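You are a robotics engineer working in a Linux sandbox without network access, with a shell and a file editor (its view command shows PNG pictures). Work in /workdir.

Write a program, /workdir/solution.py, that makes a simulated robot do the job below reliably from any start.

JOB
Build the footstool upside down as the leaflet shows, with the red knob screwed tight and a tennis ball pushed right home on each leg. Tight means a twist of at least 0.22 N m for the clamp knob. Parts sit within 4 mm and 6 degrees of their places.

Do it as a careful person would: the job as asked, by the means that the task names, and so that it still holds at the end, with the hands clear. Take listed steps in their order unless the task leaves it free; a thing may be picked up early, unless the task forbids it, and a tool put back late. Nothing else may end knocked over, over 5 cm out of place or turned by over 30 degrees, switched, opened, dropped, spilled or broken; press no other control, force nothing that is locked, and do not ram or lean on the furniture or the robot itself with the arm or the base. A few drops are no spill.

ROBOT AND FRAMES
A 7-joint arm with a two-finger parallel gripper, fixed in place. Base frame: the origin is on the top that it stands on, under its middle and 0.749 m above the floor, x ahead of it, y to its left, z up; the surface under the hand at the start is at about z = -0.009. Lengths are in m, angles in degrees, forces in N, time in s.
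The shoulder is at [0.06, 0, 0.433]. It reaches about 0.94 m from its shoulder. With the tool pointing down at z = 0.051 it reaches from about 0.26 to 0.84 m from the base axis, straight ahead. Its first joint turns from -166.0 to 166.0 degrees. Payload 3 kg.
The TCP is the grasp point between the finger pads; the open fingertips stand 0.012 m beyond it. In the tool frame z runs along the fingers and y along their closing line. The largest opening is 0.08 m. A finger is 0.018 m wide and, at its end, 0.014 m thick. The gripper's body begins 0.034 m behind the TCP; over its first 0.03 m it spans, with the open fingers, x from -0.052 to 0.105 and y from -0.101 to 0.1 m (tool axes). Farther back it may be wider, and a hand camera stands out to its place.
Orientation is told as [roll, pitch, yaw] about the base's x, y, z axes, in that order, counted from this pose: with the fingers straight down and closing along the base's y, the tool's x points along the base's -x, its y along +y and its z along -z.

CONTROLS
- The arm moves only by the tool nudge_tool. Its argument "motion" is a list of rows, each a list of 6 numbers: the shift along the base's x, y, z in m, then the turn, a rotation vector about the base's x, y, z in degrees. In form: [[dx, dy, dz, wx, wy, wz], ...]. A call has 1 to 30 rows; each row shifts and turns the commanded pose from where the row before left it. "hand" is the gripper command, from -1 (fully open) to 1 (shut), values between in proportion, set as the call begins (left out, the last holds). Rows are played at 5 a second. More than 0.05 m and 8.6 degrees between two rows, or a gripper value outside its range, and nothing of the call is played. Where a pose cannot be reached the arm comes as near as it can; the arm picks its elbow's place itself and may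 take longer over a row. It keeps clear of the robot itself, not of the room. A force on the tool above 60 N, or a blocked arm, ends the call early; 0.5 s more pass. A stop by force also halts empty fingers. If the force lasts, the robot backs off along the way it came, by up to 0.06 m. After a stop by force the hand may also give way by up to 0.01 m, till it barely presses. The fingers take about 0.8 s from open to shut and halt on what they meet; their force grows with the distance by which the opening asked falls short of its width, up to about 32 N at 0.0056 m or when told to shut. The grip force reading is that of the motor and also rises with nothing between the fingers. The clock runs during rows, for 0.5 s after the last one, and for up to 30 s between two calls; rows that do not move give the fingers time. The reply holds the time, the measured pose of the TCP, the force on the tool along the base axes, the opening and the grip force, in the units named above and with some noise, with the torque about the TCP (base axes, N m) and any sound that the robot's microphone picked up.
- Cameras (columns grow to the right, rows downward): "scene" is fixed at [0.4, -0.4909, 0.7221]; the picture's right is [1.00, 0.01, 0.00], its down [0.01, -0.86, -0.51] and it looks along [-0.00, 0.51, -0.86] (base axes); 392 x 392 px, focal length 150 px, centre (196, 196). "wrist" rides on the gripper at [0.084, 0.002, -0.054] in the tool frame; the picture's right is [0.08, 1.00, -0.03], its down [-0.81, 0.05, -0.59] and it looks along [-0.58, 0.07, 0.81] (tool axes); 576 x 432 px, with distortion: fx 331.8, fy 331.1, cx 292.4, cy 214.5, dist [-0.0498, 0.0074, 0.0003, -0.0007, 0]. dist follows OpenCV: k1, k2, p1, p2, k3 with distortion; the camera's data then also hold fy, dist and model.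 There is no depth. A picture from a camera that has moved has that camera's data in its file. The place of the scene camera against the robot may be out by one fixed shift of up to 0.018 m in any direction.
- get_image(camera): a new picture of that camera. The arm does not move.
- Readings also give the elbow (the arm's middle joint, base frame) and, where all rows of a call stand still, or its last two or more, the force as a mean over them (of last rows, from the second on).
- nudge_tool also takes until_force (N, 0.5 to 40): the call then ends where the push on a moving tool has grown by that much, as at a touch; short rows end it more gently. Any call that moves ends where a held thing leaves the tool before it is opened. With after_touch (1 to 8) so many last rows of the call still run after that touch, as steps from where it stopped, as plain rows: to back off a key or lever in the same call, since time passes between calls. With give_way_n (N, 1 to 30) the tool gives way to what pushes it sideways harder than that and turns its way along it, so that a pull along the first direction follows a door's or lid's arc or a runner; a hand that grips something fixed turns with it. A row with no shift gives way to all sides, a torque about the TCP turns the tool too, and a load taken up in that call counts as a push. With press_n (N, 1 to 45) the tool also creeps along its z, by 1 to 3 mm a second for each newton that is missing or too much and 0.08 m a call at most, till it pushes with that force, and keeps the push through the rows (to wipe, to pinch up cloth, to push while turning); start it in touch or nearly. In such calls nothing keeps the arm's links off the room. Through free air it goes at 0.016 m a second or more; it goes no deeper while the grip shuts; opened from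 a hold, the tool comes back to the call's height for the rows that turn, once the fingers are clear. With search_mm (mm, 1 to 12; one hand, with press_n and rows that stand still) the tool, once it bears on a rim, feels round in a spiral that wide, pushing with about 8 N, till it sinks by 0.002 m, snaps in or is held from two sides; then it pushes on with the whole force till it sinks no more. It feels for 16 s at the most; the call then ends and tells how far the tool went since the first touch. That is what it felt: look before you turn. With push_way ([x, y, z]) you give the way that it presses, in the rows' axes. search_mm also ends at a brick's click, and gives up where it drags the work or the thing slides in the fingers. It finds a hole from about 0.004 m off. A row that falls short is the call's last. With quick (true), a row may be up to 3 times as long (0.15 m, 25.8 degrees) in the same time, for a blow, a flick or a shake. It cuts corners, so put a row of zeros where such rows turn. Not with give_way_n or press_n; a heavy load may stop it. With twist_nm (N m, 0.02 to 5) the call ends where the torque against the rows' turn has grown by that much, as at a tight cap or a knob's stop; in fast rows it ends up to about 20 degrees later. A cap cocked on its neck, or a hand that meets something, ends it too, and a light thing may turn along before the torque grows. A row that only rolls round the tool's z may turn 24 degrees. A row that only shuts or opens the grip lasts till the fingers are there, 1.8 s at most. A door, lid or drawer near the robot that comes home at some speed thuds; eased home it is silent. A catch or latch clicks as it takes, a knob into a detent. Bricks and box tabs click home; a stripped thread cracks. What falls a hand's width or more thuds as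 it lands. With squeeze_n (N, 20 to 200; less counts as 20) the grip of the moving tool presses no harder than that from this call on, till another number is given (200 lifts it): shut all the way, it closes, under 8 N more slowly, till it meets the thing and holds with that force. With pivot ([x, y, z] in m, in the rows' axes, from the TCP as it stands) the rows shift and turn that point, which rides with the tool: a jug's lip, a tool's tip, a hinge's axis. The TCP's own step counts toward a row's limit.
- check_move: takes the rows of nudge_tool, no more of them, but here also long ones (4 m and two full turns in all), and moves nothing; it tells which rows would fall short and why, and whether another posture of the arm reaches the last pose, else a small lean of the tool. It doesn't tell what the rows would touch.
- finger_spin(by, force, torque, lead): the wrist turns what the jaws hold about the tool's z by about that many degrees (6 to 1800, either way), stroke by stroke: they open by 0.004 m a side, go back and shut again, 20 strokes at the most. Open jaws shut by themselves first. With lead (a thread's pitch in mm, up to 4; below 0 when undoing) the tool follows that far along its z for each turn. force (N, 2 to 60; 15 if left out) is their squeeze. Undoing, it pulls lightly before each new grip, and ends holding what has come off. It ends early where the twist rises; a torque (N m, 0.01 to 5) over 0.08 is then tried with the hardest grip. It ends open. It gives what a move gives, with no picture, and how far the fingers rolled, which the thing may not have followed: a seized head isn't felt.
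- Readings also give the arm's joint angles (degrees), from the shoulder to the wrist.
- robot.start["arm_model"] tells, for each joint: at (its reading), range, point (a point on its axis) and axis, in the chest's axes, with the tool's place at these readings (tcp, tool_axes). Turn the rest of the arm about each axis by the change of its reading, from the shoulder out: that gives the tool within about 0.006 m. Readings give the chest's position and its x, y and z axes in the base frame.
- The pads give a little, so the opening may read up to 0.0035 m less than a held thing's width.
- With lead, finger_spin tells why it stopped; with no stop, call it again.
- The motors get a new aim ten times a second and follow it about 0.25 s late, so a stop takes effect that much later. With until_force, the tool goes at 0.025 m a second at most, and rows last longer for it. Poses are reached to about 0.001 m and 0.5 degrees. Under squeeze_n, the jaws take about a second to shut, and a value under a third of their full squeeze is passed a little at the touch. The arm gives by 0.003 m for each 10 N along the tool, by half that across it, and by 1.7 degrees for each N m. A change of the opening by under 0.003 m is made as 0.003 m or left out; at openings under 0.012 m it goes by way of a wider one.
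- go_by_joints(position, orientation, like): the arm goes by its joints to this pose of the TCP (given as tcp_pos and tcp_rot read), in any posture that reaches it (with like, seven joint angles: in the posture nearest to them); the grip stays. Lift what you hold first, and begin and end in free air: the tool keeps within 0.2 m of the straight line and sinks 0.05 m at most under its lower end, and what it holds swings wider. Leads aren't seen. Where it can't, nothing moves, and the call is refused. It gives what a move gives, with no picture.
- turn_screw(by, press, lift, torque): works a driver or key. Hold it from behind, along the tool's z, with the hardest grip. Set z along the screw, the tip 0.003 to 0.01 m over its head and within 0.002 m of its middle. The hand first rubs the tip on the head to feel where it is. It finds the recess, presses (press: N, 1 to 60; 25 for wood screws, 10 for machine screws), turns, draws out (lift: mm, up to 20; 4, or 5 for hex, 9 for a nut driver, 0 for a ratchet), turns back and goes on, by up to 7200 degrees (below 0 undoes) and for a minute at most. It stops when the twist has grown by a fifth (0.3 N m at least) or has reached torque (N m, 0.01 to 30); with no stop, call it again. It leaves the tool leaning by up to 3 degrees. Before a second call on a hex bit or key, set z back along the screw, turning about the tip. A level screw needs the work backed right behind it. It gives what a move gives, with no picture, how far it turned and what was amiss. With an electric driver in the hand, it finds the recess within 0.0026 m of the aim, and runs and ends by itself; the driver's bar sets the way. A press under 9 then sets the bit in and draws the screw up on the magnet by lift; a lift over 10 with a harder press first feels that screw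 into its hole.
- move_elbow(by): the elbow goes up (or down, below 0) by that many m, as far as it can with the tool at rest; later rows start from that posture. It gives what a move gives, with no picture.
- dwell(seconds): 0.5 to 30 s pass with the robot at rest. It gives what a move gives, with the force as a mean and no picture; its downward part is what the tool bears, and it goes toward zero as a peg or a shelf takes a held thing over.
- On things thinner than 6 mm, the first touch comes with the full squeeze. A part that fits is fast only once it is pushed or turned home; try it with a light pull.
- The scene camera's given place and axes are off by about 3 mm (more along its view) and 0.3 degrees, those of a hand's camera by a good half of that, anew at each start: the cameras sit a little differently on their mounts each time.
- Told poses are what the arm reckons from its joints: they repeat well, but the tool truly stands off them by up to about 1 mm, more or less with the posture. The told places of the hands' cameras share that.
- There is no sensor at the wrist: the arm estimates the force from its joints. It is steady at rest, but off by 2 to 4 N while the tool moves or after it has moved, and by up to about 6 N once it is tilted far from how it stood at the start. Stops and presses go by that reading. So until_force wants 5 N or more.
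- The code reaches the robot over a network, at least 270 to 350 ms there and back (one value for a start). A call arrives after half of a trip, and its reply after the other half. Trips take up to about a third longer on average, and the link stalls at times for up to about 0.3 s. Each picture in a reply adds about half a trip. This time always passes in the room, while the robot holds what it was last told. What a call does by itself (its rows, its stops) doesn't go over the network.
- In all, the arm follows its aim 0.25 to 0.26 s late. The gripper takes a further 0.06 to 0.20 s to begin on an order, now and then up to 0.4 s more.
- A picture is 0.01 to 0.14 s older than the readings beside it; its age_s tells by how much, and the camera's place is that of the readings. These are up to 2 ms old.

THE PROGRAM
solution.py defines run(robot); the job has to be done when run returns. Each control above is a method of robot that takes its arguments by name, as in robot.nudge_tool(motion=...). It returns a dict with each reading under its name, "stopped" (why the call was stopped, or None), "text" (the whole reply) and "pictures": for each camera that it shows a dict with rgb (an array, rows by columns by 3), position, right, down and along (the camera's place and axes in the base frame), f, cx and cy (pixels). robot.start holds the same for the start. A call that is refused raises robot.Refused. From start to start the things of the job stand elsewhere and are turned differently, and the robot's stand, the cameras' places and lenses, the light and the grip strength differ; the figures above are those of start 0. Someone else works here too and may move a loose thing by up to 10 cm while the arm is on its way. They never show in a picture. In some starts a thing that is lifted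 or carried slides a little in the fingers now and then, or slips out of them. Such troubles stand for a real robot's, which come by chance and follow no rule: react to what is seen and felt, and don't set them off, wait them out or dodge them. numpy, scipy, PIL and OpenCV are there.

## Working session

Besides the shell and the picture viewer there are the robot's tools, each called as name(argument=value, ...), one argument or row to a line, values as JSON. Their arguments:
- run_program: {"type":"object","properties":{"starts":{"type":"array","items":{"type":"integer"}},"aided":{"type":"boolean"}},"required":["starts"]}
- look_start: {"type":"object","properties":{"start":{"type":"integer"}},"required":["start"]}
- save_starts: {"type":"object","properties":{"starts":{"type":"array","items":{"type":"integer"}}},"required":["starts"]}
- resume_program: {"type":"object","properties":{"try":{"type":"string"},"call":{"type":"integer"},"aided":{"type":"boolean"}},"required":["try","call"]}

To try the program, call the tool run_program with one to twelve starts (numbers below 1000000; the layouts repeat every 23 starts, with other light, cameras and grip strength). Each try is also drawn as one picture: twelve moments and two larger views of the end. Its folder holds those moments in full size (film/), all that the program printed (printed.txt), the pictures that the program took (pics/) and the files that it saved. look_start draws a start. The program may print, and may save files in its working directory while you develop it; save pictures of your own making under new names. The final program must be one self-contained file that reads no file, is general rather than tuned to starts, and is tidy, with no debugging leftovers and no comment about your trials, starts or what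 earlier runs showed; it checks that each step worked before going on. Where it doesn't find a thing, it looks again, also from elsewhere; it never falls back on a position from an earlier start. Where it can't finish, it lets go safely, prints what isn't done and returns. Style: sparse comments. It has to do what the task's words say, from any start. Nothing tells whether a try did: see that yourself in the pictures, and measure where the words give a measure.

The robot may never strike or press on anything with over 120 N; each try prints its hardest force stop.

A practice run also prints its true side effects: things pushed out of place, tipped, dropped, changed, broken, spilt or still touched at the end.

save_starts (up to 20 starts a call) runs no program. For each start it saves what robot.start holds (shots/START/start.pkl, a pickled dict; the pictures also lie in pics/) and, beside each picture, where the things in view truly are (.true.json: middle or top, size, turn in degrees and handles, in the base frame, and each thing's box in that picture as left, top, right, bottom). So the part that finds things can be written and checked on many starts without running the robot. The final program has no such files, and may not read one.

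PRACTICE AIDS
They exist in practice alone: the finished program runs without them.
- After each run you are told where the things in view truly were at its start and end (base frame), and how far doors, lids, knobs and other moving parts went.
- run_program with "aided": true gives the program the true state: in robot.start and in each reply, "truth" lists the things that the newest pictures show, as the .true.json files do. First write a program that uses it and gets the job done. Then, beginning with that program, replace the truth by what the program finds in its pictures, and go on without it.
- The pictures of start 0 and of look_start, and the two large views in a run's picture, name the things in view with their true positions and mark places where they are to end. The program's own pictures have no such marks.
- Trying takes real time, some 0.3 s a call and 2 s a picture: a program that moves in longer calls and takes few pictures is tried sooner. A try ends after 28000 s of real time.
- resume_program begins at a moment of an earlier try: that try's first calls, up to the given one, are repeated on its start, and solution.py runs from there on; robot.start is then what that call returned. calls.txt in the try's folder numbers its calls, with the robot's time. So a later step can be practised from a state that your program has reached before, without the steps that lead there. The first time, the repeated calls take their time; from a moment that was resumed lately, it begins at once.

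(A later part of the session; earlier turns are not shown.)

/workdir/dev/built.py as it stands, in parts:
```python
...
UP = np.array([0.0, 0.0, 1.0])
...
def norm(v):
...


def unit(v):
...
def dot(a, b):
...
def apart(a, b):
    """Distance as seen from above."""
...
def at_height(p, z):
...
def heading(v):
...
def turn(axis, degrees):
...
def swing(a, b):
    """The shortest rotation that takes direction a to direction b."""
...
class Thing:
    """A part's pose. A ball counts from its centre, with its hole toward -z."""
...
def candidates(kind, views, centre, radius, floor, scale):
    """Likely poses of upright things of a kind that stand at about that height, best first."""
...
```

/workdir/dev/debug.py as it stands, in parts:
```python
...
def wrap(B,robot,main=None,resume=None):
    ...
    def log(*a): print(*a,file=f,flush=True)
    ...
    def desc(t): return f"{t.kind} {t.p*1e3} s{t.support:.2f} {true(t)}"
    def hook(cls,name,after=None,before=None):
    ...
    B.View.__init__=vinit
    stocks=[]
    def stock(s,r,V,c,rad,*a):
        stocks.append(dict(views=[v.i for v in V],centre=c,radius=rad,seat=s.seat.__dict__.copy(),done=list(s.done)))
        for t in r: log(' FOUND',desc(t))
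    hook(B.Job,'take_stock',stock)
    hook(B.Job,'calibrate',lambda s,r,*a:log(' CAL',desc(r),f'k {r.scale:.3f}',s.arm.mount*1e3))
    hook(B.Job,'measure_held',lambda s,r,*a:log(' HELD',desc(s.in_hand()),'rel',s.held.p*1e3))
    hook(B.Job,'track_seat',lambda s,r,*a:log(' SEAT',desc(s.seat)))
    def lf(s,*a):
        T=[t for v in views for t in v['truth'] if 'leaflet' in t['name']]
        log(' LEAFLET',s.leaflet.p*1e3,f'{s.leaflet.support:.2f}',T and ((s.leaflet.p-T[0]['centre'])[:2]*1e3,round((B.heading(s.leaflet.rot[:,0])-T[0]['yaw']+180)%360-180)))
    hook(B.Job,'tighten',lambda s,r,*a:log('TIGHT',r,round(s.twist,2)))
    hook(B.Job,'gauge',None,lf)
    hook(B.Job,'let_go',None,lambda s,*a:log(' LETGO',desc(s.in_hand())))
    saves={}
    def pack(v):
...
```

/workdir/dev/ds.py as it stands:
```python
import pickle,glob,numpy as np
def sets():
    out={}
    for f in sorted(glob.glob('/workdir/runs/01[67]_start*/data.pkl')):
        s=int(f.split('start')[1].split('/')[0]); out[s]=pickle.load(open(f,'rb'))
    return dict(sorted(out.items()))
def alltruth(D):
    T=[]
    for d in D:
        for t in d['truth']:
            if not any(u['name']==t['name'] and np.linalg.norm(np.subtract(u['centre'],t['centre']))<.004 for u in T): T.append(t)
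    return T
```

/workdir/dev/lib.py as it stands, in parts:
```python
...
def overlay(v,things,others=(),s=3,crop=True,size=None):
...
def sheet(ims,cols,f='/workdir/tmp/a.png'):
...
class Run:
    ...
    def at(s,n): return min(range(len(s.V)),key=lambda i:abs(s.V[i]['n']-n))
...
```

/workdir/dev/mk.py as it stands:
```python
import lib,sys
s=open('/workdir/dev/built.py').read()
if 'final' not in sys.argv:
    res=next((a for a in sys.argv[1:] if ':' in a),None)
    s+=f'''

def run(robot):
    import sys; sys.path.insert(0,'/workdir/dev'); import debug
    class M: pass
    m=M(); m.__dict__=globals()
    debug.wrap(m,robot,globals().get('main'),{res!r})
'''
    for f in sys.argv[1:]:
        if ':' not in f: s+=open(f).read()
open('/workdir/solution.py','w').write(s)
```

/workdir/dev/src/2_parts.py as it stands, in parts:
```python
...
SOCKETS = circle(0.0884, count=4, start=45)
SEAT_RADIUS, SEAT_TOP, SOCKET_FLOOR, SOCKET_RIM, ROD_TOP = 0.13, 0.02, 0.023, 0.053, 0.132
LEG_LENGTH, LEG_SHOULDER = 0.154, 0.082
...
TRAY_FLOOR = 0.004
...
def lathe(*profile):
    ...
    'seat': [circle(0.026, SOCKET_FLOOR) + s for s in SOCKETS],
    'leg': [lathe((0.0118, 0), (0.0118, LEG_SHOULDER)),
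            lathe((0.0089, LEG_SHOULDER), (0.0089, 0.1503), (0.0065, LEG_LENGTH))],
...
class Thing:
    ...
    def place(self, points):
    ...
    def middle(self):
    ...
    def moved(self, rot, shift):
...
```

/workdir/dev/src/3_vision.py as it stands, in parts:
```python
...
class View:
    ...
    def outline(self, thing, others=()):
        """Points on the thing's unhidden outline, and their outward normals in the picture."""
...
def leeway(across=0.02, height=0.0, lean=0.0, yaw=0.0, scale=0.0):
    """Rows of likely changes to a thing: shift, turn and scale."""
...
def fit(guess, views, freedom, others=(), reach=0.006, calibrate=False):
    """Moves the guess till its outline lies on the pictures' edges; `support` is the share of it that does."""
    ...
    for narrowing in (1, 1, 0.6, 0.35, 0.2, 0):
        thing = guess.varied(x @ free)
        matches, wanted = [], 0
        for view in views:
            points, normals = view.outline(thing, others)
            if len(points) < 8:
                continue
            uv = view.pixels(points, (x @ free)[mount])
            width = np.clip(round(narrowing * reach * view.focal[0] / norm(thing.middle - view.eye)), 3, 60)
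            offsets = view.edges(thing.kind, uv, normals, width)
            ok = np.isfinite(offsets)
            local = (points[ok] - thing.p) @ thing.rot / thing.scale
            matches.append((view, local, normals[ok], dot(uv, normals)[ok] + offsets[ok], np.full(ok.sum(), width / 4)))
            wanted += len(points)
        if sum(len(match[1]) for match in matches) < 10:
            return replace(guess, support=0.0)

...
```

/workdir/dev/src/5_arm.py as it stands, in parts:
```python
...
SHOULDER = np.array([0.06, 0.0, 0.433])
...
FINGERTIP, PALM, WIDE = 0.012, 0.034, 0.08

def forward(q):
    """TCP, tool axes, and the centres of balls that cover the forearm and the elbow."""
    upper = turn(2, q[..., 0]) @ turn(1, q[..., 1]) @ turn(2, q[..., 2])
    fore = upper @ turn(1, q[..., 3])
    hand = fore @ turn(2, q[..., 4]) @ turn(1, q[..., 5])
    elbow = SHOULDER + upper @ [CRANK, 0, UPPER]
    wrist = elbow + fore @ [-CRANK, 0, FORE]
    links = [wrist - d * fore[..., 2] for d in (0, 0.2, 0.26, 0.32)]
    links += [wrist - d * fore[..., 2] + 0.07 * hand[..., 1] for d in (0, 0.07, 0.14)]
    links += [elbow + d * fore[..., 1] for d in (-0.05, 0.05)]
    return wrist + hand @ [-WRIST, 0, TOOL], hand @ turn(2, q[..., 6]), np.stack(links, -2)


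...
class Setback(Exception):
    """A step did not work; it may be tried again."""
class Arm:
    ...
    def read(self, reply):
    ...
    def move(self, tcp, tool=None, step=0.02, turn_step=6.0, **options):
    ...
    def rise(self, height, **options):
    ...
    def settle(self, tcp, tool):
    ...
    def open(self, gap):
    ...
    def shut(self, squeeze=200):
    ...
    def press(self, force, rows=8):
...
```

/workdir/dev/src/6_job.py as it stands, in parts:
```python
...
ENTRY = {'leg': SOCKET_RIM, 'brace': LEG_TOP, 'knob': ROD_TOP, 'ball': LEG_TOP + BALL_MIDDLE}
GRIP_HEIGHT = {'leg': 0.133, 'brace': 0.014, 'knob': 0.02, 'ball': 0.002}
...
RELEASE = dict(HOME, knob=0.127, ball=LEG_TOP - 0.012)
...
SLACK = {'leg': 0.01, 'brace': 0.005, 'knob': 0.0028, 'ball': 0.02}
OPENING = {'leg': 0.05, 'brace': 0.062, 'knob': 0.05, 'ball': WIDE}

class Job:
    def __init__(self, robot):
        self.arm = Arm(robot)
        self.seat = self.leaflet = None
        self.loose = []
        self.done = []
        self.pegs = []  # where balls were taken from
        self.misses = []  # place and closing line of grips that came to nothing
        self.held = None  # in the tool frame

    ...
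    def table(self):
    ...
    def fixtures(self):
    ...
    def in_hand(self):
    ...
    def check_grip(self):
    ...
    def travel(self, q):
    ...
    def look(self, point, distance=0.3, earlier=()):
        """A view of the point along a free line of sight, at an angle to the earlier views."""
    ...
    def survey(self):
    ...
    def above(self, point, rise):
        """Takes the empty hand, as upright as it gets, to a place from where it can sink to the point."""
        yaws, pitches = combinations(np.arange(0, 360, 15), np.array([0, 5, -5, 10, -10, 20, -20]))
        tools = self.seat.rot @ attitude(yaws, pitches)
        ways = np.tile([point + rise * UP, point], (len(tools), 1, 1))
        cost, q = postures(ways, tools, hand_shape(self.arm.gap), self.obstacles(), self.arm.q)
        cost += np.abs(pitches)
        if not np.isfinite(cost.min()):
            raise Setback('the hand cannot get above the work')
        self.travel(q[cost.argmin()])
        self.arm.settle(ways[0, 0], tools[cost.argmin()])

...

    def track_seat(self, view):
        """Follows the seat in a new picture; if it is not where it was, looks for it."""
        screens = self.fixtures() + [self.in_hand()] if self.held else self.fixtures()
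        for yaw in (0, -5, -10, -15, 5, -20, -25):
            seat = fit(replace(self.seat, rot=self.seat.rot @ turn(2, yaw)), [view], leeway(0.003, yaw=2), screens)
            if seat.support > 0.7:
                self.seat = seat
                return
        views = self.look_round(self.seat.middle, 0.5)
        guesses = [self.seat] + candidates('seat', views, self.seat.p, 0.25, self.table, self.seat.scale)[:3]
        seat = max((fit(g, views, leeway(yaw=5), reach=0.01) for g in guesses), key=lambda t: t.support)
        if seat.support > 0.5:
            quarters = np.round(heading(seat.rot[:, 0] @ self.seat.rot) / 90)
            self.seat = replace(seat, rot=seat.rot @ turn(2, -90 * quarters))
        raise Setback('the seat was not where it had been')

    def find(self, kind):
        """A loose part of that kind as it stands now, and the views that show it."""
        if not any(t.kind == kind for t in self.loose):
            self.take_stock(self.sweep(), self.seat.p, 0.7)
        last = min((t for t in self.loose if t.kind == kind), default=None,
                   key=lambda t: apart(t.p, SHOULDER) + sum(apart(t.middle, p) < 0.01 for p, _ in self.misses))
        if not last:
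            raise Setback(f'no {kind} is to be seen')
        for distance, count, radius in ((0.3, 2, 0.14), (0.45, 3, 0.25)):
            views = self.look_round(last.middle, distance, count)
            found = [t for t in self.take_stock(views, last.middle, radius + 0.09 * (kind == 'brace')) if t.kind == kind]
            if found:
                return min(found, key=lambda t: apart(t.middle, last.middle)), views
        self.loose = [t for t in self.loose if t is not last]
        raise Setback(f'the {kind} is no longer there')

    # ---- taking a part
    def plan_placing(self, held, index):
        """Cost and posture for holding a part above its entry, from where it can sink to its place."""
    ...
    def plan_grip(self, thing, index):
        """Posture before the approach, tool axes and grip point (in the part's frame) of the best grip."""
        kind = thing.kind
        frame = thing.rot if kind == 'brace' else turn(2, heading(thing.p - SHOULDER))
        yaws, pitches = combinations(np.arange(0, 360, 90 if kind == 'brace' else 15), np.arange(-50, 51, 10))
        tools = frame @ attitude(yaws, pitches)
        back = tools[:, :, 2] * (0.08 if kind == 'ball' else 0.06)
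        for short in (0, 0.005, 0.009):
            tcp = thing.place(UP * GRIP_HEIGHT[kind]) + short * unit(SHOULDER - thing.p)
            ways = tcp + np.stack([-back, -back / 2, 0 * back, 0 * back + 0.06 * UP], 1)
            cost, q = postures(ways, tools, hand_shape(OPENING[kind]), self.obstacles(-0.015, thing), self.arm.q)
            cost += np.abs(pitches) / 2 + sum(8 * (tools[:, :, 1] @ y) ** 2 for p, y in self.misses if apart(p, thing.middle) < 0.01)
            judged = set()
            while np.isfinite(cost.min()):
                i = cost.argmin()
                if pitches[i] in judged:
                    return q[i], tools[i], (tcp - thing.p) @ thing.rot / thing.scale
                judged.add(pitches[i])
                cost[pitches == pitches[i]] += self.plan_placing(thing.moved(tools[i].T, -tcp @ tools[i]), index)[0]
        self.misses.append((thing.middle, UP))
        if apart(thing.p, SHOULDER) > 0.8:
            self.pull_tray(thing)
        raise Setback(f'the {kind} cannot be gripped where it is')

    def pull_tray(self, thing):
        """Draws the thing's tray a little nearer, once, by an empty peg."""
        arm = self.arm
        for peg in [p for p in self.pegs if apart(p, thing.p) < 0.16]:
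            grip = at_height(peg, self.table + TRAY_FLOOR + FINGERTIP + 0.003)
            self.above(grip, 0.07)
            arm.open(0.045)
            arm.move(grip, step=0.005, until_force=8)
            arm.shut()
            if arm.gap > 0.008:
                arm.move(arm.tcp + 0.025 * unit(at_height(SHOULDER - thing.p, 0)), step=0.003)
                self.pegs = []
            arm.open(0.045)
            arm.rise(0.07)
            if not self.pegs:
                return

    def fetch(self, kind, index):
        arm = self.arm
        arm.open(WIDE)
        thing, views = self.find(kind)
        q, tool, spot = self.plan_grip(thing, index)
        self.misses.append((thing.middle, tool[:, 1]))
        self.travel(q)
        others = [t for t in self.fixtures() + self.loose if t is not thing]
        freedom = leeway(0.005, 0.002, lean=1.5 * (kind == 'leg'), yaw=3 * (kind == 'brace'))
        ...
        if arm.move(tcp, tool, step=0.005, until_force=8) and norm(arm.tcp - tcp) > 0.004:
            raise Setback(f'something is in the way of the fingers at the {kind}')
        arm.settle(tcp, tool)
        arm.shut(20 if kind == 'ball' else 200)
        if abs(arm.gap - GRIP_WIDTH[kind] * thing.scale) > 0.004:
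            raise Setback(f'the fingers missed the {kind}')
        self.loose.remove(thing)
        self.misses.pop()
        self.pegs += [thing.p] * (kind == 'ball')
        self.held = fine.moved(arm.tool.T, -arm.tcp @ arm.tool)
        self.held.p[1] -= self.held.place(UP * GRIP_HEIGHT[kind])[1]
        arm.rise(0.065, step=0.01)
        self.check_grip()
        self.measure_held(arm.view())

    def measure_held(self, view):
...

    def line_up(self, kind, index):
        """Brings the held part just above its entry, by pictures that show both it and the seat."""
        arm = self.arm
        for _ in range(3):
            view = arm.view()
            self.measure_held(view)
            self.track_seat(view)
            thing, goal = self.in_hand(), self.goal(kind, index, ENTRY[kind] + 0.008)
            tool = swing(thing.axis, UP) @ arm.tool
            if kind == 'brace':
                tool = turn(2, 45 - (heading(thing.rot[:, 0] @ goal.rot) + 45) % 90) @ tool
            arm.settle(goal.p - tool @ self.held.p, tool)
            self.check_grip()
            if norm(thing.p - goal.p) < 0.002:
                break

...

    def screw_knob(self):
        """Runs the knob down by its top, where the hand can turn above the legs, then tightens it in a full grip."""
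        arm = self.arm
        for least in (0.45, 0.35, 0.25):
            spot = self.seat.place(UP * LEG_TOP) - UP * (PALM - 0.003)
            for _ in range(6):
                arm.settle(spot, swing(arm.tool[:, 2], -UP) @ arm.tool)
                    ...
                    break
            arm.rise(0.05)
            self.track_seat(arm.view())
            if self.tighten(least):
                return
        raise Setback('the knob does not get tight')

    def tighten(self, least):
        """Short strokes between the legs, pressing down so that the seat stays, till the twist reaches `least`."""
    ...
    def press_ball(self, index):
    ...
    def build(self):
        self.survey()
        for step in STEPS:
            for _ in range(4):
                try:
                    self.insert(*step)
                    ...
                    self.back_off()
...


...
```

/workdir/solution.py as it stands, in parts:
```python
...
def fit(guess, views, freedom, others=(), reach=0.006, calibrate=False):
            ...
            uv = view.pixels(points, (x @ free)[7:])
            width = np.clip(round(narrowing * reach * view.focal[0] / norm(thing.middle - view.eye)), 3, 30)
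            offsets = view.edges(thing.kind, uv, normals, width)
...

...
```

View /workdir/tmp/a.png

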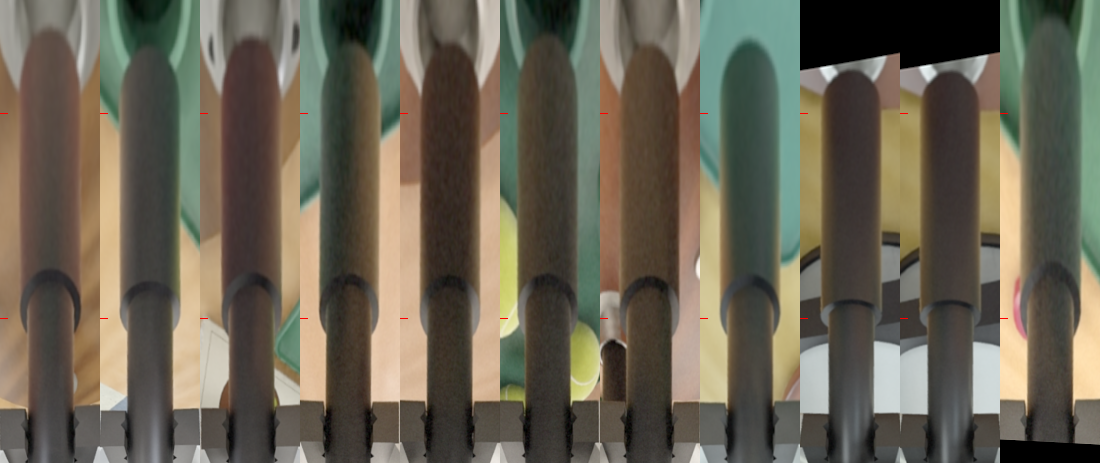

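```bash
cd /workdir/dev; grep -l "left the tool" ../runs/*/log.txt; python3 - <<'E'
s=open('src/3_vision.py').read()
s=s.replace("view.eye)), 3, 60)","view.eye)), 3, 30)")
open('src/3_vision.py','w').write(s)
s=open('src/2_parts.py').read()
s=s.replace("lathe((0.0118, 0), (0.0118, LEG_SHOULDER))","lathe((0.0108, 0), (0.0118, 0.002), (0.0118, LEG_SHOULDER))").replace("0.0089","0.009")
open('src/2_parts.py','w').write(s)
s=open('src/6_job.py').read()
a=s.index("    def track_seat"); b=s.index("    def find(self")
s=s[:a]+'''    def track_seat(self, view):
        """Follows the seat in a new picture and tells whether that shows it."""
        screens = self.fixtures() + [self.in_hand()] if self.held else self.fixtures()
        for yaw in (0, -5, -10, -15, 5, -20, -25):
            seat = fit(replace(self.seat, rot=self.seat.rot @ turn(2, yaw)), [view], leeway(0.003, yaw=2), screens)
            if seat.support > 0.7 and len(view.outline(seat, screens)[0]) > 30:
                self.seat = seat
                return True
        return False

    def find_seat(self):
        """Looks for the seat round its last place; its sockets keep their numbers."""
        views = []
        for distance in (0.4, 0.45, 0.55, 0.6):
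            views.append(self.look(self.seat.middle, distance, views))
            fits = []
            for guess in [self.seat] + candidates('seat', views, self.seat.p, 0.2, self.table, self.seat.scale)[:3]:
                guess = replace(guess, rot=guess.rot @ turn(2, -90 * np.round(heading(guess.rot[:, 0] @ self.seat.rot) / 90)))
                rot = guess.rot @ self.seat.rot.T
                built = [self.goal(*step).moved(rot, guess.p - rot @ self.seat.p) for step in self.done]
                fits.append(fit(guess, views, leeway(yaw=5), built, reach=0.008))
            seat = max(fits, key=lambda t: t.support)
            if len(views) > 1 and seat.support > 0.55:
                self.seat = seat
                return
        raise Setback('the seat is not to be seen')

    def check_seat(self):
        if not self.track_seat(self.arm.view()):
            self.find_seat()

'''+s[b:]
a=s.index("    def pull_tray"); b=s.index("    def fetch")
s=s[:a]+'''    def drag(self, grip, shift):
        """Slides what it finds at that grip point over the table."""
        arm = self.arm
        self.above(grip, 0.08)
        arm.open(0.055)
        arm.move(grip, step=0.005, until_force=8)
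        arm.shut()
        caught = arm.gap > 0.008
        if caught:
            arm.move(arm.tcp + shift, step=0.003)
        arm.open(0.055)
        arm.rise(0.08)
        return caught

    def make_room(self):
        """Slides the seat a little outward if the arm cannot stand upright over its middle."""
        shift = min(0.325 - apart(self.seat.p, SHOULDER), 0.04) * outward(self.seat.p)
        if dot(shift, outward(self.seat.p)) > 0.01:
            socket = max(self.seat.place(SOCKETS + UP * (SOCKET_RIM - 0.01)), key=lambda p: apart(p, SHOULDER))
            if self.drag(socket, shift):
                self.seat = replace(self.seat, p=self.seat.p + shift)
            self.find_seat()

'''+s[b:]
s=s.replace('''        if apart(thing.p, SHOULDER) > 0.8:
            self.pull_tray(thing)
''','''        pegs = [p for p in self.pegs if apart(p, thing.p) < 0.16 and apart(thing.p, SHOULDER) > 0.8]
        if any(self.drag(peg, -0.025 * outward(thing.p)) for peg in pegs):
            self.pegs = []
''')
s=s.replace("self.pegs += [thing.p] * (kind == 'ball')","self.pegs += [at_height(thing.p, self.table + TRAY_FLOOR + FINGERTIP + 0.003)] * (kind == 'ball')")
s=s.replace("# where balls were taken from","# empty ones, by which the tray can be drawn nearer")
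s=s.replace("cost += np.abs(pitches) / 2 + sum(","cost += np.maximum(pitches / 3, -pitches) + sum(")
s=s.replace('''        self.held = fine.moved(arm.tool.T, -arm.tcp @ arm.tool)
        self.held.p[1] -= self.held.place(UP * GRIP_HEIGHT[kind])[1]
''','''        self.held = between_pads(fine.moved(arm.tool.T, -arm.tcp @ arm.tool))
''')
s=s.replace('''class Job:''','''def between_pads(thing):
    """Shutting fingers centre a part and set it square to their closing line."""
    grip, rot = thing.place(UP * GRIP_HEIGHT[thing.kind]), swing(thing.axis, unit(thing.axis * [1, 0, 1]))
    return thing.moved(rot, grip * [1, 0, 1] - rot @ grip)


class Job:''')
a=s.index("    def line_up"); b=s.index("    def screw_knob")
s=s[:a]+'''    def bring(self, index):
        for trusting in (False, True):
            cost, q = self.plan_placing(self.held, index)
            if not np.isfinite(cost):
                raise Setback(f'the {self.held.kind} cannot be brought to its place')
            self.travel(q)
            view = self.arm.view()
            self.measure_held(view)
            if self.track_seat(view) or trusting:
                return
            self.find_seat()

    def line_up(self, index, offset):
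        """Holds the part upright just above its entry, shifted across and along the closing line."""
        arm, thing = self.arm, self.in_hand()
        goal = self.goal(thing.kind, index, ENTRY[thing.kind] + 0.012)
        tool = swing(thing.axis, UP) @ arm.tool
        if thing.kind == 'brace':
            tool = turn(2, 45 - (heading(thing.rot[:, 0] @ goal.rot) + 45) % 90) @ tool
        tcp = goal.p - tool @ self.held.p + np.dot(offset, [np.cross(tool[:, 1], UP), tool[:, 1]])
        if tcp[2] > arm.tcp[2]:
            arm.rise(tcp[2] - arm.tcp[2] + 0.003, step=0.01)
        arm.settle(tcp, tool)
        self.check_grip()

    def sink(self, index):
        """Lowers the part as far as it goes and tells whether that is far enough."""
        arm, kind = self.arm, self.held.kind

        def short():
            self.check_grip()
            return self.in_hand().p[2] - self.goal(kind, index, RELEASE[kind]).p[2]

        for _ in range(5):
            before = short()
            arm.rise(-before - 0.004, step=0.0025, until_force=8)
            if short() > SLACK[kind]:
                arm.press(12)
            if not SLACK[kind] < short() < before - 0.002:
                break
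        return short() <= SLACK[kind]

    def let_go(self):
        self.arm.open(OPENING[self.held.kind])
        self.held = None

    def insert(self, kind, index):
        arm = self.arm
        if not self.held:
            self.fetch(kind, index)
        self.bring(index)
        for offset in 0.003 * np.array([[0, 0], [1, 0], [-1, 0], [0, 1], [0, -1], [2, 0], [-2, 0]]):
            self.line_up(index, offset)
            if self.sink(index):
                break
        else:
            raise Setback(f'the {kind} did not go in')
        self.let_go()
        self.done.append((kind, index))
        if kind == 'knob':
            self.screw_knob()
        arm.move(at_height(arm.tcp, self.table + 0.245))
        self.track_seat(arm.view())
        if kind == 'ball':
            self.press_ball(index)

'''+s[b:]
s=s.replace('''            arm.rise(0.05)
            self.track_seat(arm.view())
            if self.tighten(least):
                return
''','''            arm.rise(0.07)
            self.check_seat()
            if self.tighten(least):
                return
''')
s=s.replace("        self.survey()\n","        self.survey()\n        if not self.done:\n            self.make_room()\n")
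s=s.replace("np.array([0, 5, -5, 10, -10, 20, -20])","np.array([0, 5, -5, 10, -10, 20, -20, 30, 40])")
open('src/6_job.py','w').write(s)
s=open('src/5_arm.py').read()
s=s.replace('''def forward(q):''','''def outward(p):
    return unit(at_height(p - SHOULDER, 0))


def forward(q):''')
open('src/5_arm.py','w').write(s)
s=open('debug.py').read()
s=s.replace("log(' SEAT',desc(s.seat)))","log(' SEAT',r,desc(s.seat)))\n    hook(B.Job,'find_seat',lambda s,r,*a:log(' FINDSEAT',desc(s.seat)))\n    hook(B.Job,'sink',lambda s,r,*a:r or log(' STUCK',desc(s.in_hand())))")
open('debug.py','w').write(s)
E
cat > held.py <<'E'
import sys,re,numpy as np
last=None
for l in open(sys.argv[1]):
    n=re.match(r'  (#\d+)',l)
    if n: call=n[1]
    m=re.search(r'HELD (\w+) .* s([\d.]+) err .* tool \[(.*?)\] tilt ([\d.]+)/(\d+)',l)
    if not m: continue
    e=np.array(m[3].split(),float)
    if np.linalg.norm(e)>3.2 or abs(float(m[4])-int(m[5]))>1.8:
        if last is None or np.abs(last-e).max()>1.5: print(f' held {call} {m[1]} {e.round().astype(int).tolist()} {float(m[4]):.0f}/{m[5]}')
        last=e
E
cat > sm.sh <<'E'
#!/bin/bash
for d in /workdir/runs/$1_start*; do echo "== $(basename $d) $(grep END $d/log.txt | grep -o '(' | wc -l) done; stuck $(grep -c STUCK $d/log.txt) findseat $(grep -c FINDSEAT $d/log.txt) short $(grep -c 'short by' $d/log.txt)" $(grep TIGHT $d/log.txt); grep -E "PRINT|left the t|passed its limit|blocked|Error|thud|crack" $d/log.txt | sed -E 's/^  (#[0-9]+) .* -> (t[0-9]+ \[[^]]*\]).* gap/ \1 \2/' | cut -c1-130 | uniq -c | sed 's/^ *1 //' | head -${2:-12}; python3 /workdir/dev/held.py $d/log.txt | head -6; done
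E
python3 mk.py
```

```text
../runs/018_start18/log.txt
```

run_program(
  starts=[0,4,7,8,10,11,13,15],
  aided=true,
)

```text
start 0: the program ran to its end; ended at 421 s after 201 calls; force stops 0; side effects: fs knob is still touched; picture: runs/025_start0/film.png
truly, at the start (base frame, m): footstool leg middle [0.622, 0.117, 0.07], turned -122.0 degrees; footstool leg middle [0.162, -0.327, 0.07], turned 3.0 degrees; footstool leg middle [0.553, 0.06, 0.07], turned 29.0 degrees; footstool leg middle [0.134, -0.416, 0.07], turned -45.0 degrees; cross brace middle [0.042, -0.302, 0.002], turned -37.0 degrees; tennis ball middle [0.549, 0.154, 0.024], turned -107.0 degrees; tennis ball middle [0.488, 0.082, 0.024], turned -140.0 degrees; tennis ball middle [0.477, 0.214, 0.024], turned -16.0 degrees; tennis ball middle [0.416, 0.142, 0.024], turned 2.0 degrees; clamp knob middle [0.235, -0.367, 0.002], turned 16.0 degrees; tennis ball tray middle [0.508, 0.127, 0.005], turned -130.0 degrees; footstool leaflet middle [0.701, -0.032, 0.118], turned -132.0 degrees
truly, at the end (base frame, m): footstool leg middle [0.428, -0.158, 0.089], turned 173.0 degrees; footstool leg middle [0.395, -0.04, 0.089], turned 38.0 degrees; footstool leg middle [0.31, -0.191, 0.089], turned -54.0 degrees; footstool leg middle [0.277, -0.073, 0.089], turned 40.0 degrees; cross brace middle [0.352, -0.115, 0.101], turned 16.0 degrees; tennis ball middle [0.549, 0.154, 0.024], turned -107.0 degrees; tennis ball middle [0.488, 0.082, 0.024], turned -140.0 degrees; tennis ball middle [0.477, 0.214, 0.024], turned -16.0 degrees; tennis ball middle [0.416, 0.142, 0.024], turned 2.0 degrees; clamp knob middle [0.352, -0.116, 0.21], turned -159.0 degrees; footstool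 seat middle [0.352, -0.116, 0.055], turned -164.0 degrees; tennis ball tray middle [0.508, 0.127, 0.005], turned -130.0 degrees; footstool leaflet middle [0.701, -0.032, 0.118], turned -132.0 degrees; brace tray middle [0.076, -0.317, 0.005], turned -114.0 degrees

start 4: the program ran to its end; ended at 839 s after 358 calls; force stops 0; side effects: none; picture: runs/025_start4/film.png
truly, at the start (base frame, m): footstool leg middle [0.793, 0.375, 0.077], turned 35.0 degrees; footstool leg middle [0.349, -0.132, 0.077], turned -17.0 degrees; footstool leg middle [0.752, 0.321, 0.077], turned 29.0 degrees; footstool leg middle [0.3, -0.209, 0.077], turned -82.0 degrees; cross brace middle [0.268, -0.062, 0.008], turned -50.0 degrees; tennis ball middle [0.716, 0.409, 0.03], turned 18.0 degrees; tennis ball middle [0.658, 0.332, 0.03], turned 48.0 degrees; tennis ball middle [0.673, 0.477, 0.03], turned 135.0 degrees; tennis ball middle [0.581, 0.39, 0.03], turned -147.0 degrees; footstool seat middle [0.507, 0.156, 0.063], turned -150.0 degrees; tennis ball tray middle [0.675, 0.379, 0.011], turned -127.0 degrees; brace tray middle [0.279, -0.094, 0.011], turned -134.0 degrees
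truly, at the end (base frame, m): footstool leg middle [0.593, 0.133, 0.097], turned 25.0 degrees; footstool leg middle [0.531, 0.242, 0.097], turned 82.0 degrees; footstool leg middle [0.484, 0.071, 0.097], turned 28.0 degrees; footstool leg middle [0.422, 0.179, 0.097], turned 47.0 degrees; cross brace middle [0.507, 0.156, 0.109], turned 30.0 degrees; tennis ball middle [0.484, 0.071, 0.149], turned 57.0 degrees; tennis ball middle [0.422, 0.179, 0.15], turned 77.0 degrees; tennis ball middle [0.594, 0.133, 0.149], turned 174.0 degrees; tennis ball middle [0.531, 0.242, 0.149], turned 173.0 degrees; clamp knob middle [0.507, 0.156, 0.128], turned -133.0 degrees; footstool seat middle [0.507, 0.156, 0.063], turned -150.0 degrees; footstool leaflet middle [0.885, 0.229, 0.124], turned -129.0 degrees; tennis ball tray middle [0.675, 0.379, 0.011], turned -127.0 degrees

start 7: the program ran to its end; ended at 786 s after 320 calls; force stops 0; side effects: none; picture: runs/025_start7/film.png
truly, at the start (base frame, m): footstool leg middle [0.618, 0.115, 0.074], turned -165.0 degrees; footstool leg middle [0.218, -0.381, 0.074], turned 106.0 degrees; footstool leg middle [0.567, 0.069, 0.074], turned 112.0 degrees; footstool leg middle [0.176, -0.436, 0.074], turned 125.0 degrees; cross brace middle [0.1, -0.298, 0.003], turned -37.0 degrees; tennis ball middle [0.547, 0.164, 0.025], turned 126.0 degrees; tennis ball middle [0.473, 0.097, 0.025], turned -100.0 degrees; tennis ball middle [0.48, 0.238, 0.025], turned 80.0 degrees; tennis ball middle [0.406, 0.171, 0.025], turned -43.0 degrees; footstool seat middle [0.333, -0.105, 0.059], turned -150.0 degrees; footstool leaflet middle [0.699, -0.02, 0.12], turned -131.0 degrees
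truly, at the end (base frame, m): footstool leg middle [0.448, -0.137, 0.094], turned 135.0 degrees; footstool leg middle [0.383, -0.025, 0.094], turned 113.0 degrees; footstool leg middle [0.336, -0.202, 0.094], turned 103.0 degrees; footstool leg middle [0.271, -0.091, 0.094], turned 175.0 degrees; cross brace middle [0.359, -0.113, 0.107], turned 31.0 degrees; tennis ball middle [0.448, -0.137, 0.148], turned 66.0 degrees; tennis ball middle [0.271, -0.091, 0.148], turned -160.0 degrees; tennis ball middle [0.336, -0.202, 0.148], turned -50.0 degrees; tennis ball middle [0.383, -0.026, 0.148], turned -43.0 degrees; clamp knob middle [0.359, -0.114, 0.126], turned 101.0 degrees; footstool seat middle [0.359, -0.114, 0.059], turned -150.0 degrees; footstool leaflet middle [0.7, -0.02, 0.12], turned -131.0 degrees; tennis ball tray middle [0.5, 0.142, 0.005], turned -138.0 degrees; brace tray middle [0.138, -0.321, 0.005], turned -127.0 degrees

start 8: the program ran to its end; ended at 477 s after 234 calls; force stops 0; side effects: none; picture: runs/025_start8/film.png
truly, at the start (base frame, m): footstool leg middle [0.093, -0.701, 0.08], turned 38.0 degrees; footstool leg middle [0.194, -0.024, 0.08], turned -50.0 degrees; footstool leg middle [0.101, -0.633, 0.08], turned 107.0 degrees; footstool leg middle [0.19, 0.045, 0.08], turned 2.0 degrees; cross brace middle [0.339, -0.003, 0.009], turned -89.0 degrees; tennis ball middle [0.179, -0.691, 0.032], turned -127.0 degrees; tennis ball middle [0.189, -0.593, 0.032], turned -148.0 degrees; tennis ball middle [0.276, -0.702, 0.032], turned -178.0 degrees; tennis ball middle [0.287, -0.604, 0.032], turned 79.0 degrees; clamp knob middle [0.196, -0.066, 0.013], turned -63.0 degrees; footstool leaflet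 middle [-0.054, -0.622, 0.124], turned 83.0 degrees
truly, at the end (base frame, m): footstool leg middle [0.283, -0.307, 0.099], turned 131.0 degrees; footstool leg middle [0.161, -0.268, 0.099], turned -108.0 degrees; footstool leg middle [0.244, -0.429, 0.099], turned 127.0 degrees; footstool leg middle [0.122, -0.39, 0.099], turned -91.0 degrees; cross brace middle [0.202, -0.349, 0.112], turned 162.0 degrees; tennis ball middle [0.179, -0.691, 0.032], turned -127.0 degrees; tennis ball middle [0.19, -0.593, 0.032], turned -148.0 degrees; tennis ball middle [0.276, -0.701, 0.032], turned -179.0 degrees; tennis ball middle [0.287, -0.604, 0.032], turned 79.0 degrees; clamp knob middle [0.192, -0.065, 0.013], turned -63.0 degrees; brace tray middle [0.288, -0.017, 0.012], turned 93.0 degrees; footstool seat middle [0.203, -0.348, 0.065], turned 72.0 degrees

start 10: the program ran to its end; ended at 956 s after 577 calls; force stops 1, the hardest at 60 N; side effects: none; picture: runs/025_start10/film.png
truly, at the start (base frame, m): footstool leg middle [0.577, 0.337, 0.074], turned 101.0 degrees; footstool leg middle [-0.021, 0.66, 0.074], turned 49.0 degrees; footstool leg middle [0.522, 0.375, 0.074], turned 82.0 degrees; footstool leg middle [-0.081, 0.69, 0.074], turned -13.0 degrees; cross brace middle [0.038, 0.767, 0.006], turned -108.0 degrees; tennis ball middle [0.607, 0.415, 0.028], turned 171.0 degrees; tennis ball middle [0.528, 0.468, 0.028], turned -19.0 degrees; tennis ball middle [0.66, 0.493, 0.028], turned 92.0 degrees; tennis ball middle [0.582, 0.546, 0.028], turned -117.0 degrees; clamp knob middle [0.037, 0.619, 0.009], turned -138.0 degrees; brace tray middle [0.022, 0.744, 0.008], turned 153.0 degrees
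truly, at the end (base frame, m): footstool leg middle [0.35, 0.676, 0.093], turned 75.0 degrees; footstool leg middle [0.376, 0.556, 0.093], turned -20.0 degrees; cross brace middle [0.303, 0.602, 0.105], turned -168.0 degrees; tennis ball middle [0.229, 0.65, 0.145], turned -115.0 degrees; tennis ball middle [0.35, 0.676, 0.145], turned -17.0 degrees; tennis ball middle [0.376, 0.556, 0.145], turned 164.0 degrees; tennis ball middle [0.256, 0.529, 0.145], turned -135.0 degrees; clamp knob middle [0.399, 0.644, 0.033], turned 40.0 degrees; footstool seat middle [0.303, 0.603, 0.059], turned -168.0 degrees; tennis ball tray middle [0.575, 0.453, 0.008], turned 146.0 degrees; footstool leaflet middle [0.428, 0.256, 0.118], turned 148.0 degrees

start 11: the program ran to its end; ended at 847 s after 342 calls; force stops 1, the hardest at 91 N; side effects: none; picture: runs/025_start11/film.png
truly, at the start (base frame, m): footstool leg middle [0.792, 0.113, 0.078], turned -64.0 degrees; footstool leg middle [0.267, -0.32, 0.078], turned 128.0 degrees; footstool leg middle [0.737, 0.07, 0.078], turned 91.0 degrees; footstool leg middle [0.217, -0.369, 0.078], turned 88.0 degrees; cross brace middle [0.173, -0.229, 0.007], turned 39.0 degrees; tennis ball middle [0.724, 0.168, 0.029], turned -8.0 degrees; tennis ball middle [0.646, 0.106, 0.029], turned 148.0 degrees; tennis ball middle [0.663, 0.246, 0.029], turned -106.0 degrees; tennis ball middle [0.584, 0.185, 0.029], turned -170.0 degrees; brace tray middle [0.198, -0.249, 0.009], turned -136.0 degrees; footstool seat middle [0.441, -0.04, 0.063], turned -176.0 degrees
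truly, at the end (base frame, m): footstool leg middle [0.382, -0.111, 0.098], turned -168.0 degrees; footstool leg middle [0.5, 0.03, 0.098], turned 132.0 degrees; footstool leg middle [0.511, -0.1, 0.098], turned 27.0 degrees; footstool leg middle [0.37, 0.019, 0.098], turned 93.0 degrees; cross brace middle [0.44, -0.04, 0.111], turned 5.0 degrees; tennis ball middle [0.511, -0.1, 0.153], turned 17.0 degrees; tennis ball middle [0.37, 0.019, 0.153], turned 82.0 degrees; tennis ball middle [0.382, -0.111, 0.153], turned 148.0 degrees; tennis ball middle [0.5, 0.03, 0.153], turned -156.0 degrees; clamp knob middle [0.44, -0.04, 0.131], turned -106.0 degrees; footstool seat middle [0.44, -0.04, 0.063], turned -175.0 degrees; footstool leaflet middle [0.832, -0.045, 0.125], turned -143.0 degrees; tennis ball tray middle [0.676, 0.149, 0.009], turned -142.0 degrees; brace tray middle [0.2, -0.247, 0.009], turned -136.0 degrees

start 13: the program ran to its end; ended at 764 s after 329 calls; force stops 0; side effects: none; picture: runs/025_start13/film.png
truly, at the start (base frame, m): footstool leg middle [0.82, 0.283, 0.075], turned -71.0 degrees; footstool leg middle [0.364, -0.158, 0.075], turned 174.0 degrees; footstool leg middle [0.773, 0.235, 0.075], turned -58.0 degrees; footstool leg middle [0.319, -0.209, 0.075], turned 52.0 degrees; cross brace middle [0.264, -0.069, 0.006], turned -139.0 degrees; tennis ball middle [0.749, 0.327, 0.028], turned -169.0 degrees; tennis ball middle [0.681, 0.259, 0.028], turned -88.0 degrees; tennis ball middle [0.681, 0.395, 0.028], turned 40.0 degrees; tennis ball middle [0.613, 0.327, 0.028], turned -179.0 degrees; footstool seat middle [0.512, 0.081, 0.06], turned -151.0 degrees; tennis ball tray middle [0.705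, 0.303, 0.008], turned -135.0 degrees
truly, at the end (base frame, m): footstool leg middle [0.597, 0.056, 0.094], turned -83.0 degrees; footstool leg middle [0.537, 0.166, 0.094], turned -97.0 degrees; footstool leg middle [0.428, 0.106, 0.094], turned 172.0 degrees; cross brace middle [0.512, 0.081, 0.106], turned -61.0 degrees; tennis ball middle [0.598, 0.056, 0.147], turned 168.0 degrees; tennis ball middle [0.428, 0.106, 0.147], turned -128.0 degrees; tennis ball middle [0.487, -0.004, 0.147], turned 48.0 degrees; tennis ball middle [0.537, 0.165, 0.147], turned -160.0 degrees; clamp knob middle [0.512, 0.081, 0.125], turned 130.0 degrees; footstool seat middle [0.512, 0.081, 0.06], turned -151.0 degrees; footstool leaflet middle [0.883, 0.129, 0.119], turned -134.0 degrees; tennis ball tray middle [0.705, 0.303, 0.008], turned -135.0 degrees; brace tray middle [0.291, -0.097, 0.008], turned -131.0 degrees

start 15: the program ran to its end; ended at 977 s after 438 calls; force stops 0; side effects: none; picture: runs/025_start15/film.png
truly, at the start (base frame, m): footstool leg middle [0.624, 0.096, 0.081], turned -76.0 degrees; footstool leg middle [0.165, -0.416, 0.081], turned 30.0 degrees; footstool leg middle [0.578, 0.043, 0.081], turned -1.0 degrees; footstool leg middle [0.11, -0.46, 0.081], turned -173.0 degrees; cross brace middle [0.064, -0.308, 0.009], turned 132.0 degrees; tennis ball middle [0.548, 0.137, 0.032], turned -170.0 degrees; tennis ball middle [0.481, 0.063, 0.032], turned 143.0 degrees; tennis ball middle [0.473, 0.204, 0.032], turned 118.0 degrees; tennis ball middle [0.406, 0.129, 0.032], turned 121.0 degrees; brace tray middle [0.103, -0.338, 0.011], turned -141.0 degrees; footstool seat middle [0.315, -0.117, 0.065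], turned -136.0 degrees
truly, at the end (base frame, m): footstool leg middle [0.438, -0.142, 0.101], turned -135.0 degrees; footstool leg middle [0.355, -0.042, 0.101], turned 20.0 degrees; footstool leg middle [0.339, -0.226, 0.101], turned -41.0 degrees; footstool leg middle [0.255, -0.126, 0.101], turned -123.0 degrees; cross brace middle [0.347, -0.134, 0.114], turned -140.0 degrees; tennis ball middle [0.438, -0.142, 0.156], turned 180.0 degrees; tennis ball middle [0.255, -0.127, 0.156], turned 72.0 degrees; tennis ball middle [0.339, -0.226, 0.156], turned -12.0 degrees; tennis ball middle [0.356, -0.042, 0.156], turned 126.0 degrees; clamp knob middle [0.346, -0.134, 0.133], turned -164.0 degrees; footstool seat middle [0.346, -0.134, 0.065], turned -140.0 degrees; footstool leaflet middle [0.688, -0.067, 0.123], turned -135.0 degrees; tennis ball tray middle [0.503, 0.11, 0.011], turned -132.0 degrees
```

```bash
cd /workdir/dev; ./sm.sh 025
```

```text
== 025_start0 5 done; stuck 0 findseat 1 short 0
      4 PRINT knob: go_by_joints was refused: it found no way there; nothing moved
== 025_start10 10 done; stuck 5 findseat 0 short 0 TIGHT False 0.23 TIGHT False 0.22 TIGHT True 0.26
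 #141 t286 [100.9 769.1 142.9] 0.0 row 6: the held thing left the tool; the comm ['thud']
PRINT brace: the brace slipped out of the fingers
 #224 t446 [310.2 603.7 142.4] 49.9  ['thud']
 #328 t572 [302.9 601.5 136.9] 0.0 row 3: passed its limit at 60 N (the readings 
 held #74 leg [0, 0, -5] 0/0
 held #161 brace [0, -1, -3] 0/0
 held #184 knob [-1, 1, 2] 0/35
== 025_start11 10 done; stuck 0 findseat 0 short 0 TIGHT True 0.61
PRINT leg: the leg is no longer there
 #286 t727 [370.3  18.8 197. ] 0.0 row 3: passed its limit at 91 N (the readings ['snap']
 held #160 brace [1, 0, 1] 0/4
== 025_start13 10 done; stuck 0 findseat 0 short 0 TIGHT True 0.5
PRINT knob: the fingers missed the knob
== 025_start15 10 done; stuck 0 findseat 1 short 0 TIGHT False -0.05 TIGHT True 0.43
== 025_start4 10 done; stuck 0 findseat 0 short 0 TIGHT True 0.56
== 025_start7 10 done; stuck 0 findseat 1 short 0 TIGHT True 0.45
== 025_start8 5 done; stuck 0 findseat 1 short 0
 #107 t226 [ 100.9 -634.   198.6] 0.0 row 7: the held thing left the tool; the comm 
PRINT leg: the leg slipped out of the fingers
      4 PRINT knob: something is in the way of the fingers at the knob
```

```bash
cd /workdir/dev
cat > lg.sh <<'E'
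#!/bin/bash
awk -v a=$2 -v b=$3 '{ if (match($1,/^#[0-9]+/)) n=substr($1,2)+0; if (n>=a && n<=b) print }' /workdir/runs/$1/log.txt | grep -v " view " | sed -E 's/motio=1x\[0. 0. 0. 0. 0. 0.\]//; s/motio=//; s/ squee=200//; s/ Tz [-0-9.]+//; s/err \[[^]]*\] //; s/ +/ /g; s/\[ /[/g; s/ yaw .*//; s/(-?0\. ?){3}\]/]/; s/ t[0-9]+ / /' | cut -c1-${4:-170}
E
chmod +x lg.sh; ./lg.sh 025_start11 276 289; echo; ./lg.sh 025_start10 176 187; echo; ./lg.sh 025_start0 190 196; echo; ./lg.sh 025_start8 201 208
```

```text
 #276 nudge 11x[-182. -40.7 -23.2 1.2 7.2 -32.6] -> [369.6 19.6 239. ] [-0.1 0.5 95.2] F [2.2 -0.6 0. ] gap 60.9 
 HELD ball [369.6 19.6 237.9] s0.95 tool [-0.7 0.3 0.7] tilt 0.3/0
 SEAT True seat [439.7 -40.3 -5.7] s0.99 tool [0.3 0.3 0.1] tilt 0.0/0
 #278 nudge 1x[-0. -0.2 -18.7 0. -0. 0.2] -> [369.9 19.2 220.3] [0. 0.5 95.3] F [0.6 -1.1 0.4] gap 60.9 
 #279 nudge 24x[0. 0. -57.6 ] until=8 -> [369.6 19. 163.2] [0. 0.5 95.3] F [0.5 -0.3 0.3] gap 61.9 
 LETGO ball [369.6 19. 162.1] s0.95 tool [-0.1 0.4 -0.4] tilt 0.3/0
 #280 nudge hand=-1.0 -> [369.5 19. 163. ] [0. 0. 95.3] F [0.5 -0.2 -0.5] gap 79.8 
 #281 nudge 4x[-0.2 -0. 75.7 ] -> [368.9 19. 238.2] [0. 0. 95.3] F [-0.1 -0.7 -0.2] gap 79.8 
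 SEAT True seat [439.8 -40.1 -5.7] s1.00 tool [0.1 0.2 0.1] tilt 0.0/0
 #283 nudge hand=1.0 -> [369. 19. 237.8] [0. 0. 95.3] F [0. -0.6 -0.2] gap 0.0 
 #284 nudge 1x[0.8 0.3 0. ] -> [370.1 19.2 237.9] [0. 0. 95.3] F [-0.5 -0.3 -0.2] gap 0.0 
 #285 nudge 12x[0. 0. -44.2 ] until=8 -> [370.4 18.9 197.4] [0. 0. 95.3] F [0.6 -1.3 -0.1] gap 0.0 row 12: 
 #286 nudge 12x[0. 0. 0. ] press=45 -> [370.3 18.8 197. ] [0. 0. 95.3] F [0. -1.9 2.3] gap 0.0 row 3: passed its limit at 91 N (the readings ['snap']
 #287 nudge 3x[0. 0. 60. ] -> [370.4 18.6 256. ] [-0.1 -0.1 95.3] F [0.3 0.1 0.3] gap 0.0 
 SEAT True seat [439.7 -40.2 -5.7] s0.99 tool [0.2 0.4 0.1] tilt 0.0/0
STEP ball 2 at #288 cpu 68
 #289 nudge hand=-1.0 -> [370.5 18.6 255.8] [-0.1 -0.1 95.3] F [0.2 0.1 0.2] gap 79.8 

 #176 go_by [102 23 0 98 0 59 102] -> [-76.9 643.9 359.4] [0. 0.2 -0.1] F [0.8 -0.3 -0.5] gap 80.0 
 FOUND knob [35. 627.5 -1.1] s0.86 tool [-1. 0.5 2.2] tilt 0.0/35
 #178 go_by [92 47 0 105 0 28 105] -> [35.4 627.6 79.1] [0. 0.3 -12.6] F [-0.3 -0.5 0.9] gap 80.0 
 #180 nudge hand=-0.25 -> [35. 627.5 78.8] [0. 0.3 -12.6] F [-0.4 -0.4 0.7] gap 49.9 
 #181 nudge 12x[-0.1 -0.2 -59.5 ] until=8 -> [34.9 627. 18.9] [0. 0.3 -12.6] F [0.7 0.1 0.8] gap 49.9 
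 #182 nudge hand=1.0 -> [34.8 627. 19.1] [0. 0.3 -12.6] F [0.7 0.2 0.9] gap 33.0 
 #183 nudge 7x[0. 0. 65. ] -> [34.9 627.5 83.8] [-0.1 -0.1 -12.6] F [0.5 -1.1 0.6] gap 33.0 
 HELD knob [35. 627.4 64.1] s0.75 tool [-0.8 0.7 2. ] tilt 0.4/35
 #185 nudge 12x[144.2 35.9 130.2 7.1 -1.5 12. ] -> [178.6 663.4 214.2] [7.1 -0.7 -0.7] F [0.9 -1.2 0.4] gap 33.0 
 #186 nudge 11x[140.5 -21.8 124.7 5.3 -6.2 10.4] -> [318.8 641.7 338.9] [11.8 -7. 9.6] F [-0.2 0.6 -0.4] gap 33.0 
 #187 nudge 10x[-16.5 -40. -164.6 -12.9 5.3 0. ] -> [303.1 601.6 174.8] [0.1 0.2 10.1] F [2.4 -0.5 0.6] gap 33.0 

 #190 nudge 12x[71.3 -103.3 23.2 -7.4 16.5 -20.2] -> [423.2 -218.9 242.2] [5.3 -16.5 174.2] F [-0.4 1.3 -0.3] gap 30.9 
 #191 go_by [-83 9 55 142 -25 50 -184] -> [422.7 -219.4 241.8] [5.4 -16.5 174.1] F [-0.2 1.6 -0.1] gap 30.9 
 #192 nudge 11x[-71.3 103.3 -73.2 6.9 -15.4 21.2] -> [351.1 -115.4 168.3] [0. -0.4 -164.2] F [1.1 -0.1 2.6] gap 30.9 
PRINT knob: go_by_joints was refused: it found no way there; nothing moved
 #193 nudge 3x[0. 0. 50. ] -> [351.9 -115.7 219.2] [-0.1 -0.2 -164.1] F [2.5 3.9 -1.1] gap 30.9 
STEP knob 0 at #193 cpu 57
 #194 nudge 11x[74.1 -101. 26.2 -6.9 16. -19.3] -> [425.7 -216.7 244.7] [4.7 -16. 175.3] F [1. 0.8 0.2] gap 30.9 
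 #195 go_by [-84 8 56 142 -23 49 -186] -> [425.9 -216.4 244.9] [4.6 -15.9 175.3] F [1.1 0.6 -0.2] gap 30.9 
 #196 nudge 11x[-74.1 101. -76.2 6.4 -14.9 20.3] -> [351.8 -115.2 168.8] [0. -0.1 -164.2] F [1.9 0.2 0.6] gap 30.9 
PRINT knob: go_by_joints was refused: it found no way there; nothing moved

 #201 go_by [9 26 -17 167 26 20 -205] -> [224.8 -71.9 73.7] [0.1 -30. 168.8] F [1. 1.9 0.1] gap 79.8 
 #203 nudge hand=-0.25 -> [224.7 -71.9 73.6] [0.1 -30. 168.7] F [0.8 1.9 0.2] gap 49.8 
 #204 nudge 1x[0.1 0.9 0. ] -> [224.7 -71.9 73.6] [0.1 -30. 168.7] F [0.9 1.8 0.2] gap 49.8 
 #205 nudge 12x[-29.4 5.8 -51.9 ] until=8 -> [203. -66.6 37.6] [0. -30.1 168.8] F [0.6 2.2 1.7] gap 49.8 row 10: 
PRINT knob: something is in the way of the fingers at the knob
 #206 nudge 3x[0. 0. 50. ] -> [203. -66.8 88.3] [0.2 -29.9 168.7] F [1.2 1.4 -1.6] gap 49.8 
STEP knob 0 at #206 cpu 60
 #207 nudge hand=-1.0 -> [203.1 -66.8 88. ] [0.1 -30. 168.7] F [1.2 1.5 -1.5] gap 79.8 
 #208 go_by [-22 -10 -5 168 0 43 -177] -> [294.6 -113.1 211.6] [-0.1 -19.8 150.2] F [0.7 1.9 -0.4] gap 79.8 
```

```bash
cd /workdir/dev; cat > sh.py <<'E'
from lib import *
import sys
ims=[]
for a in sys.argv[1:]:
    name,ns=a.split(':'); r=Run(name)
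    for n in ns.split(','):
        i=r.at(int(n)); v=r.view(i); h=r.V[i]['held']
        ims.append(overlay(v,[Thing(**h).moved(v.tool,v.tcp)] if h else [],s=1,crop=False,size=(400,300)))
sheet(ims,min(3,len(ims)))
E
python3 sh.py 025_start10:74,180,184,999 025_start11:160 025_start8:204
```

```text
(no output)
```

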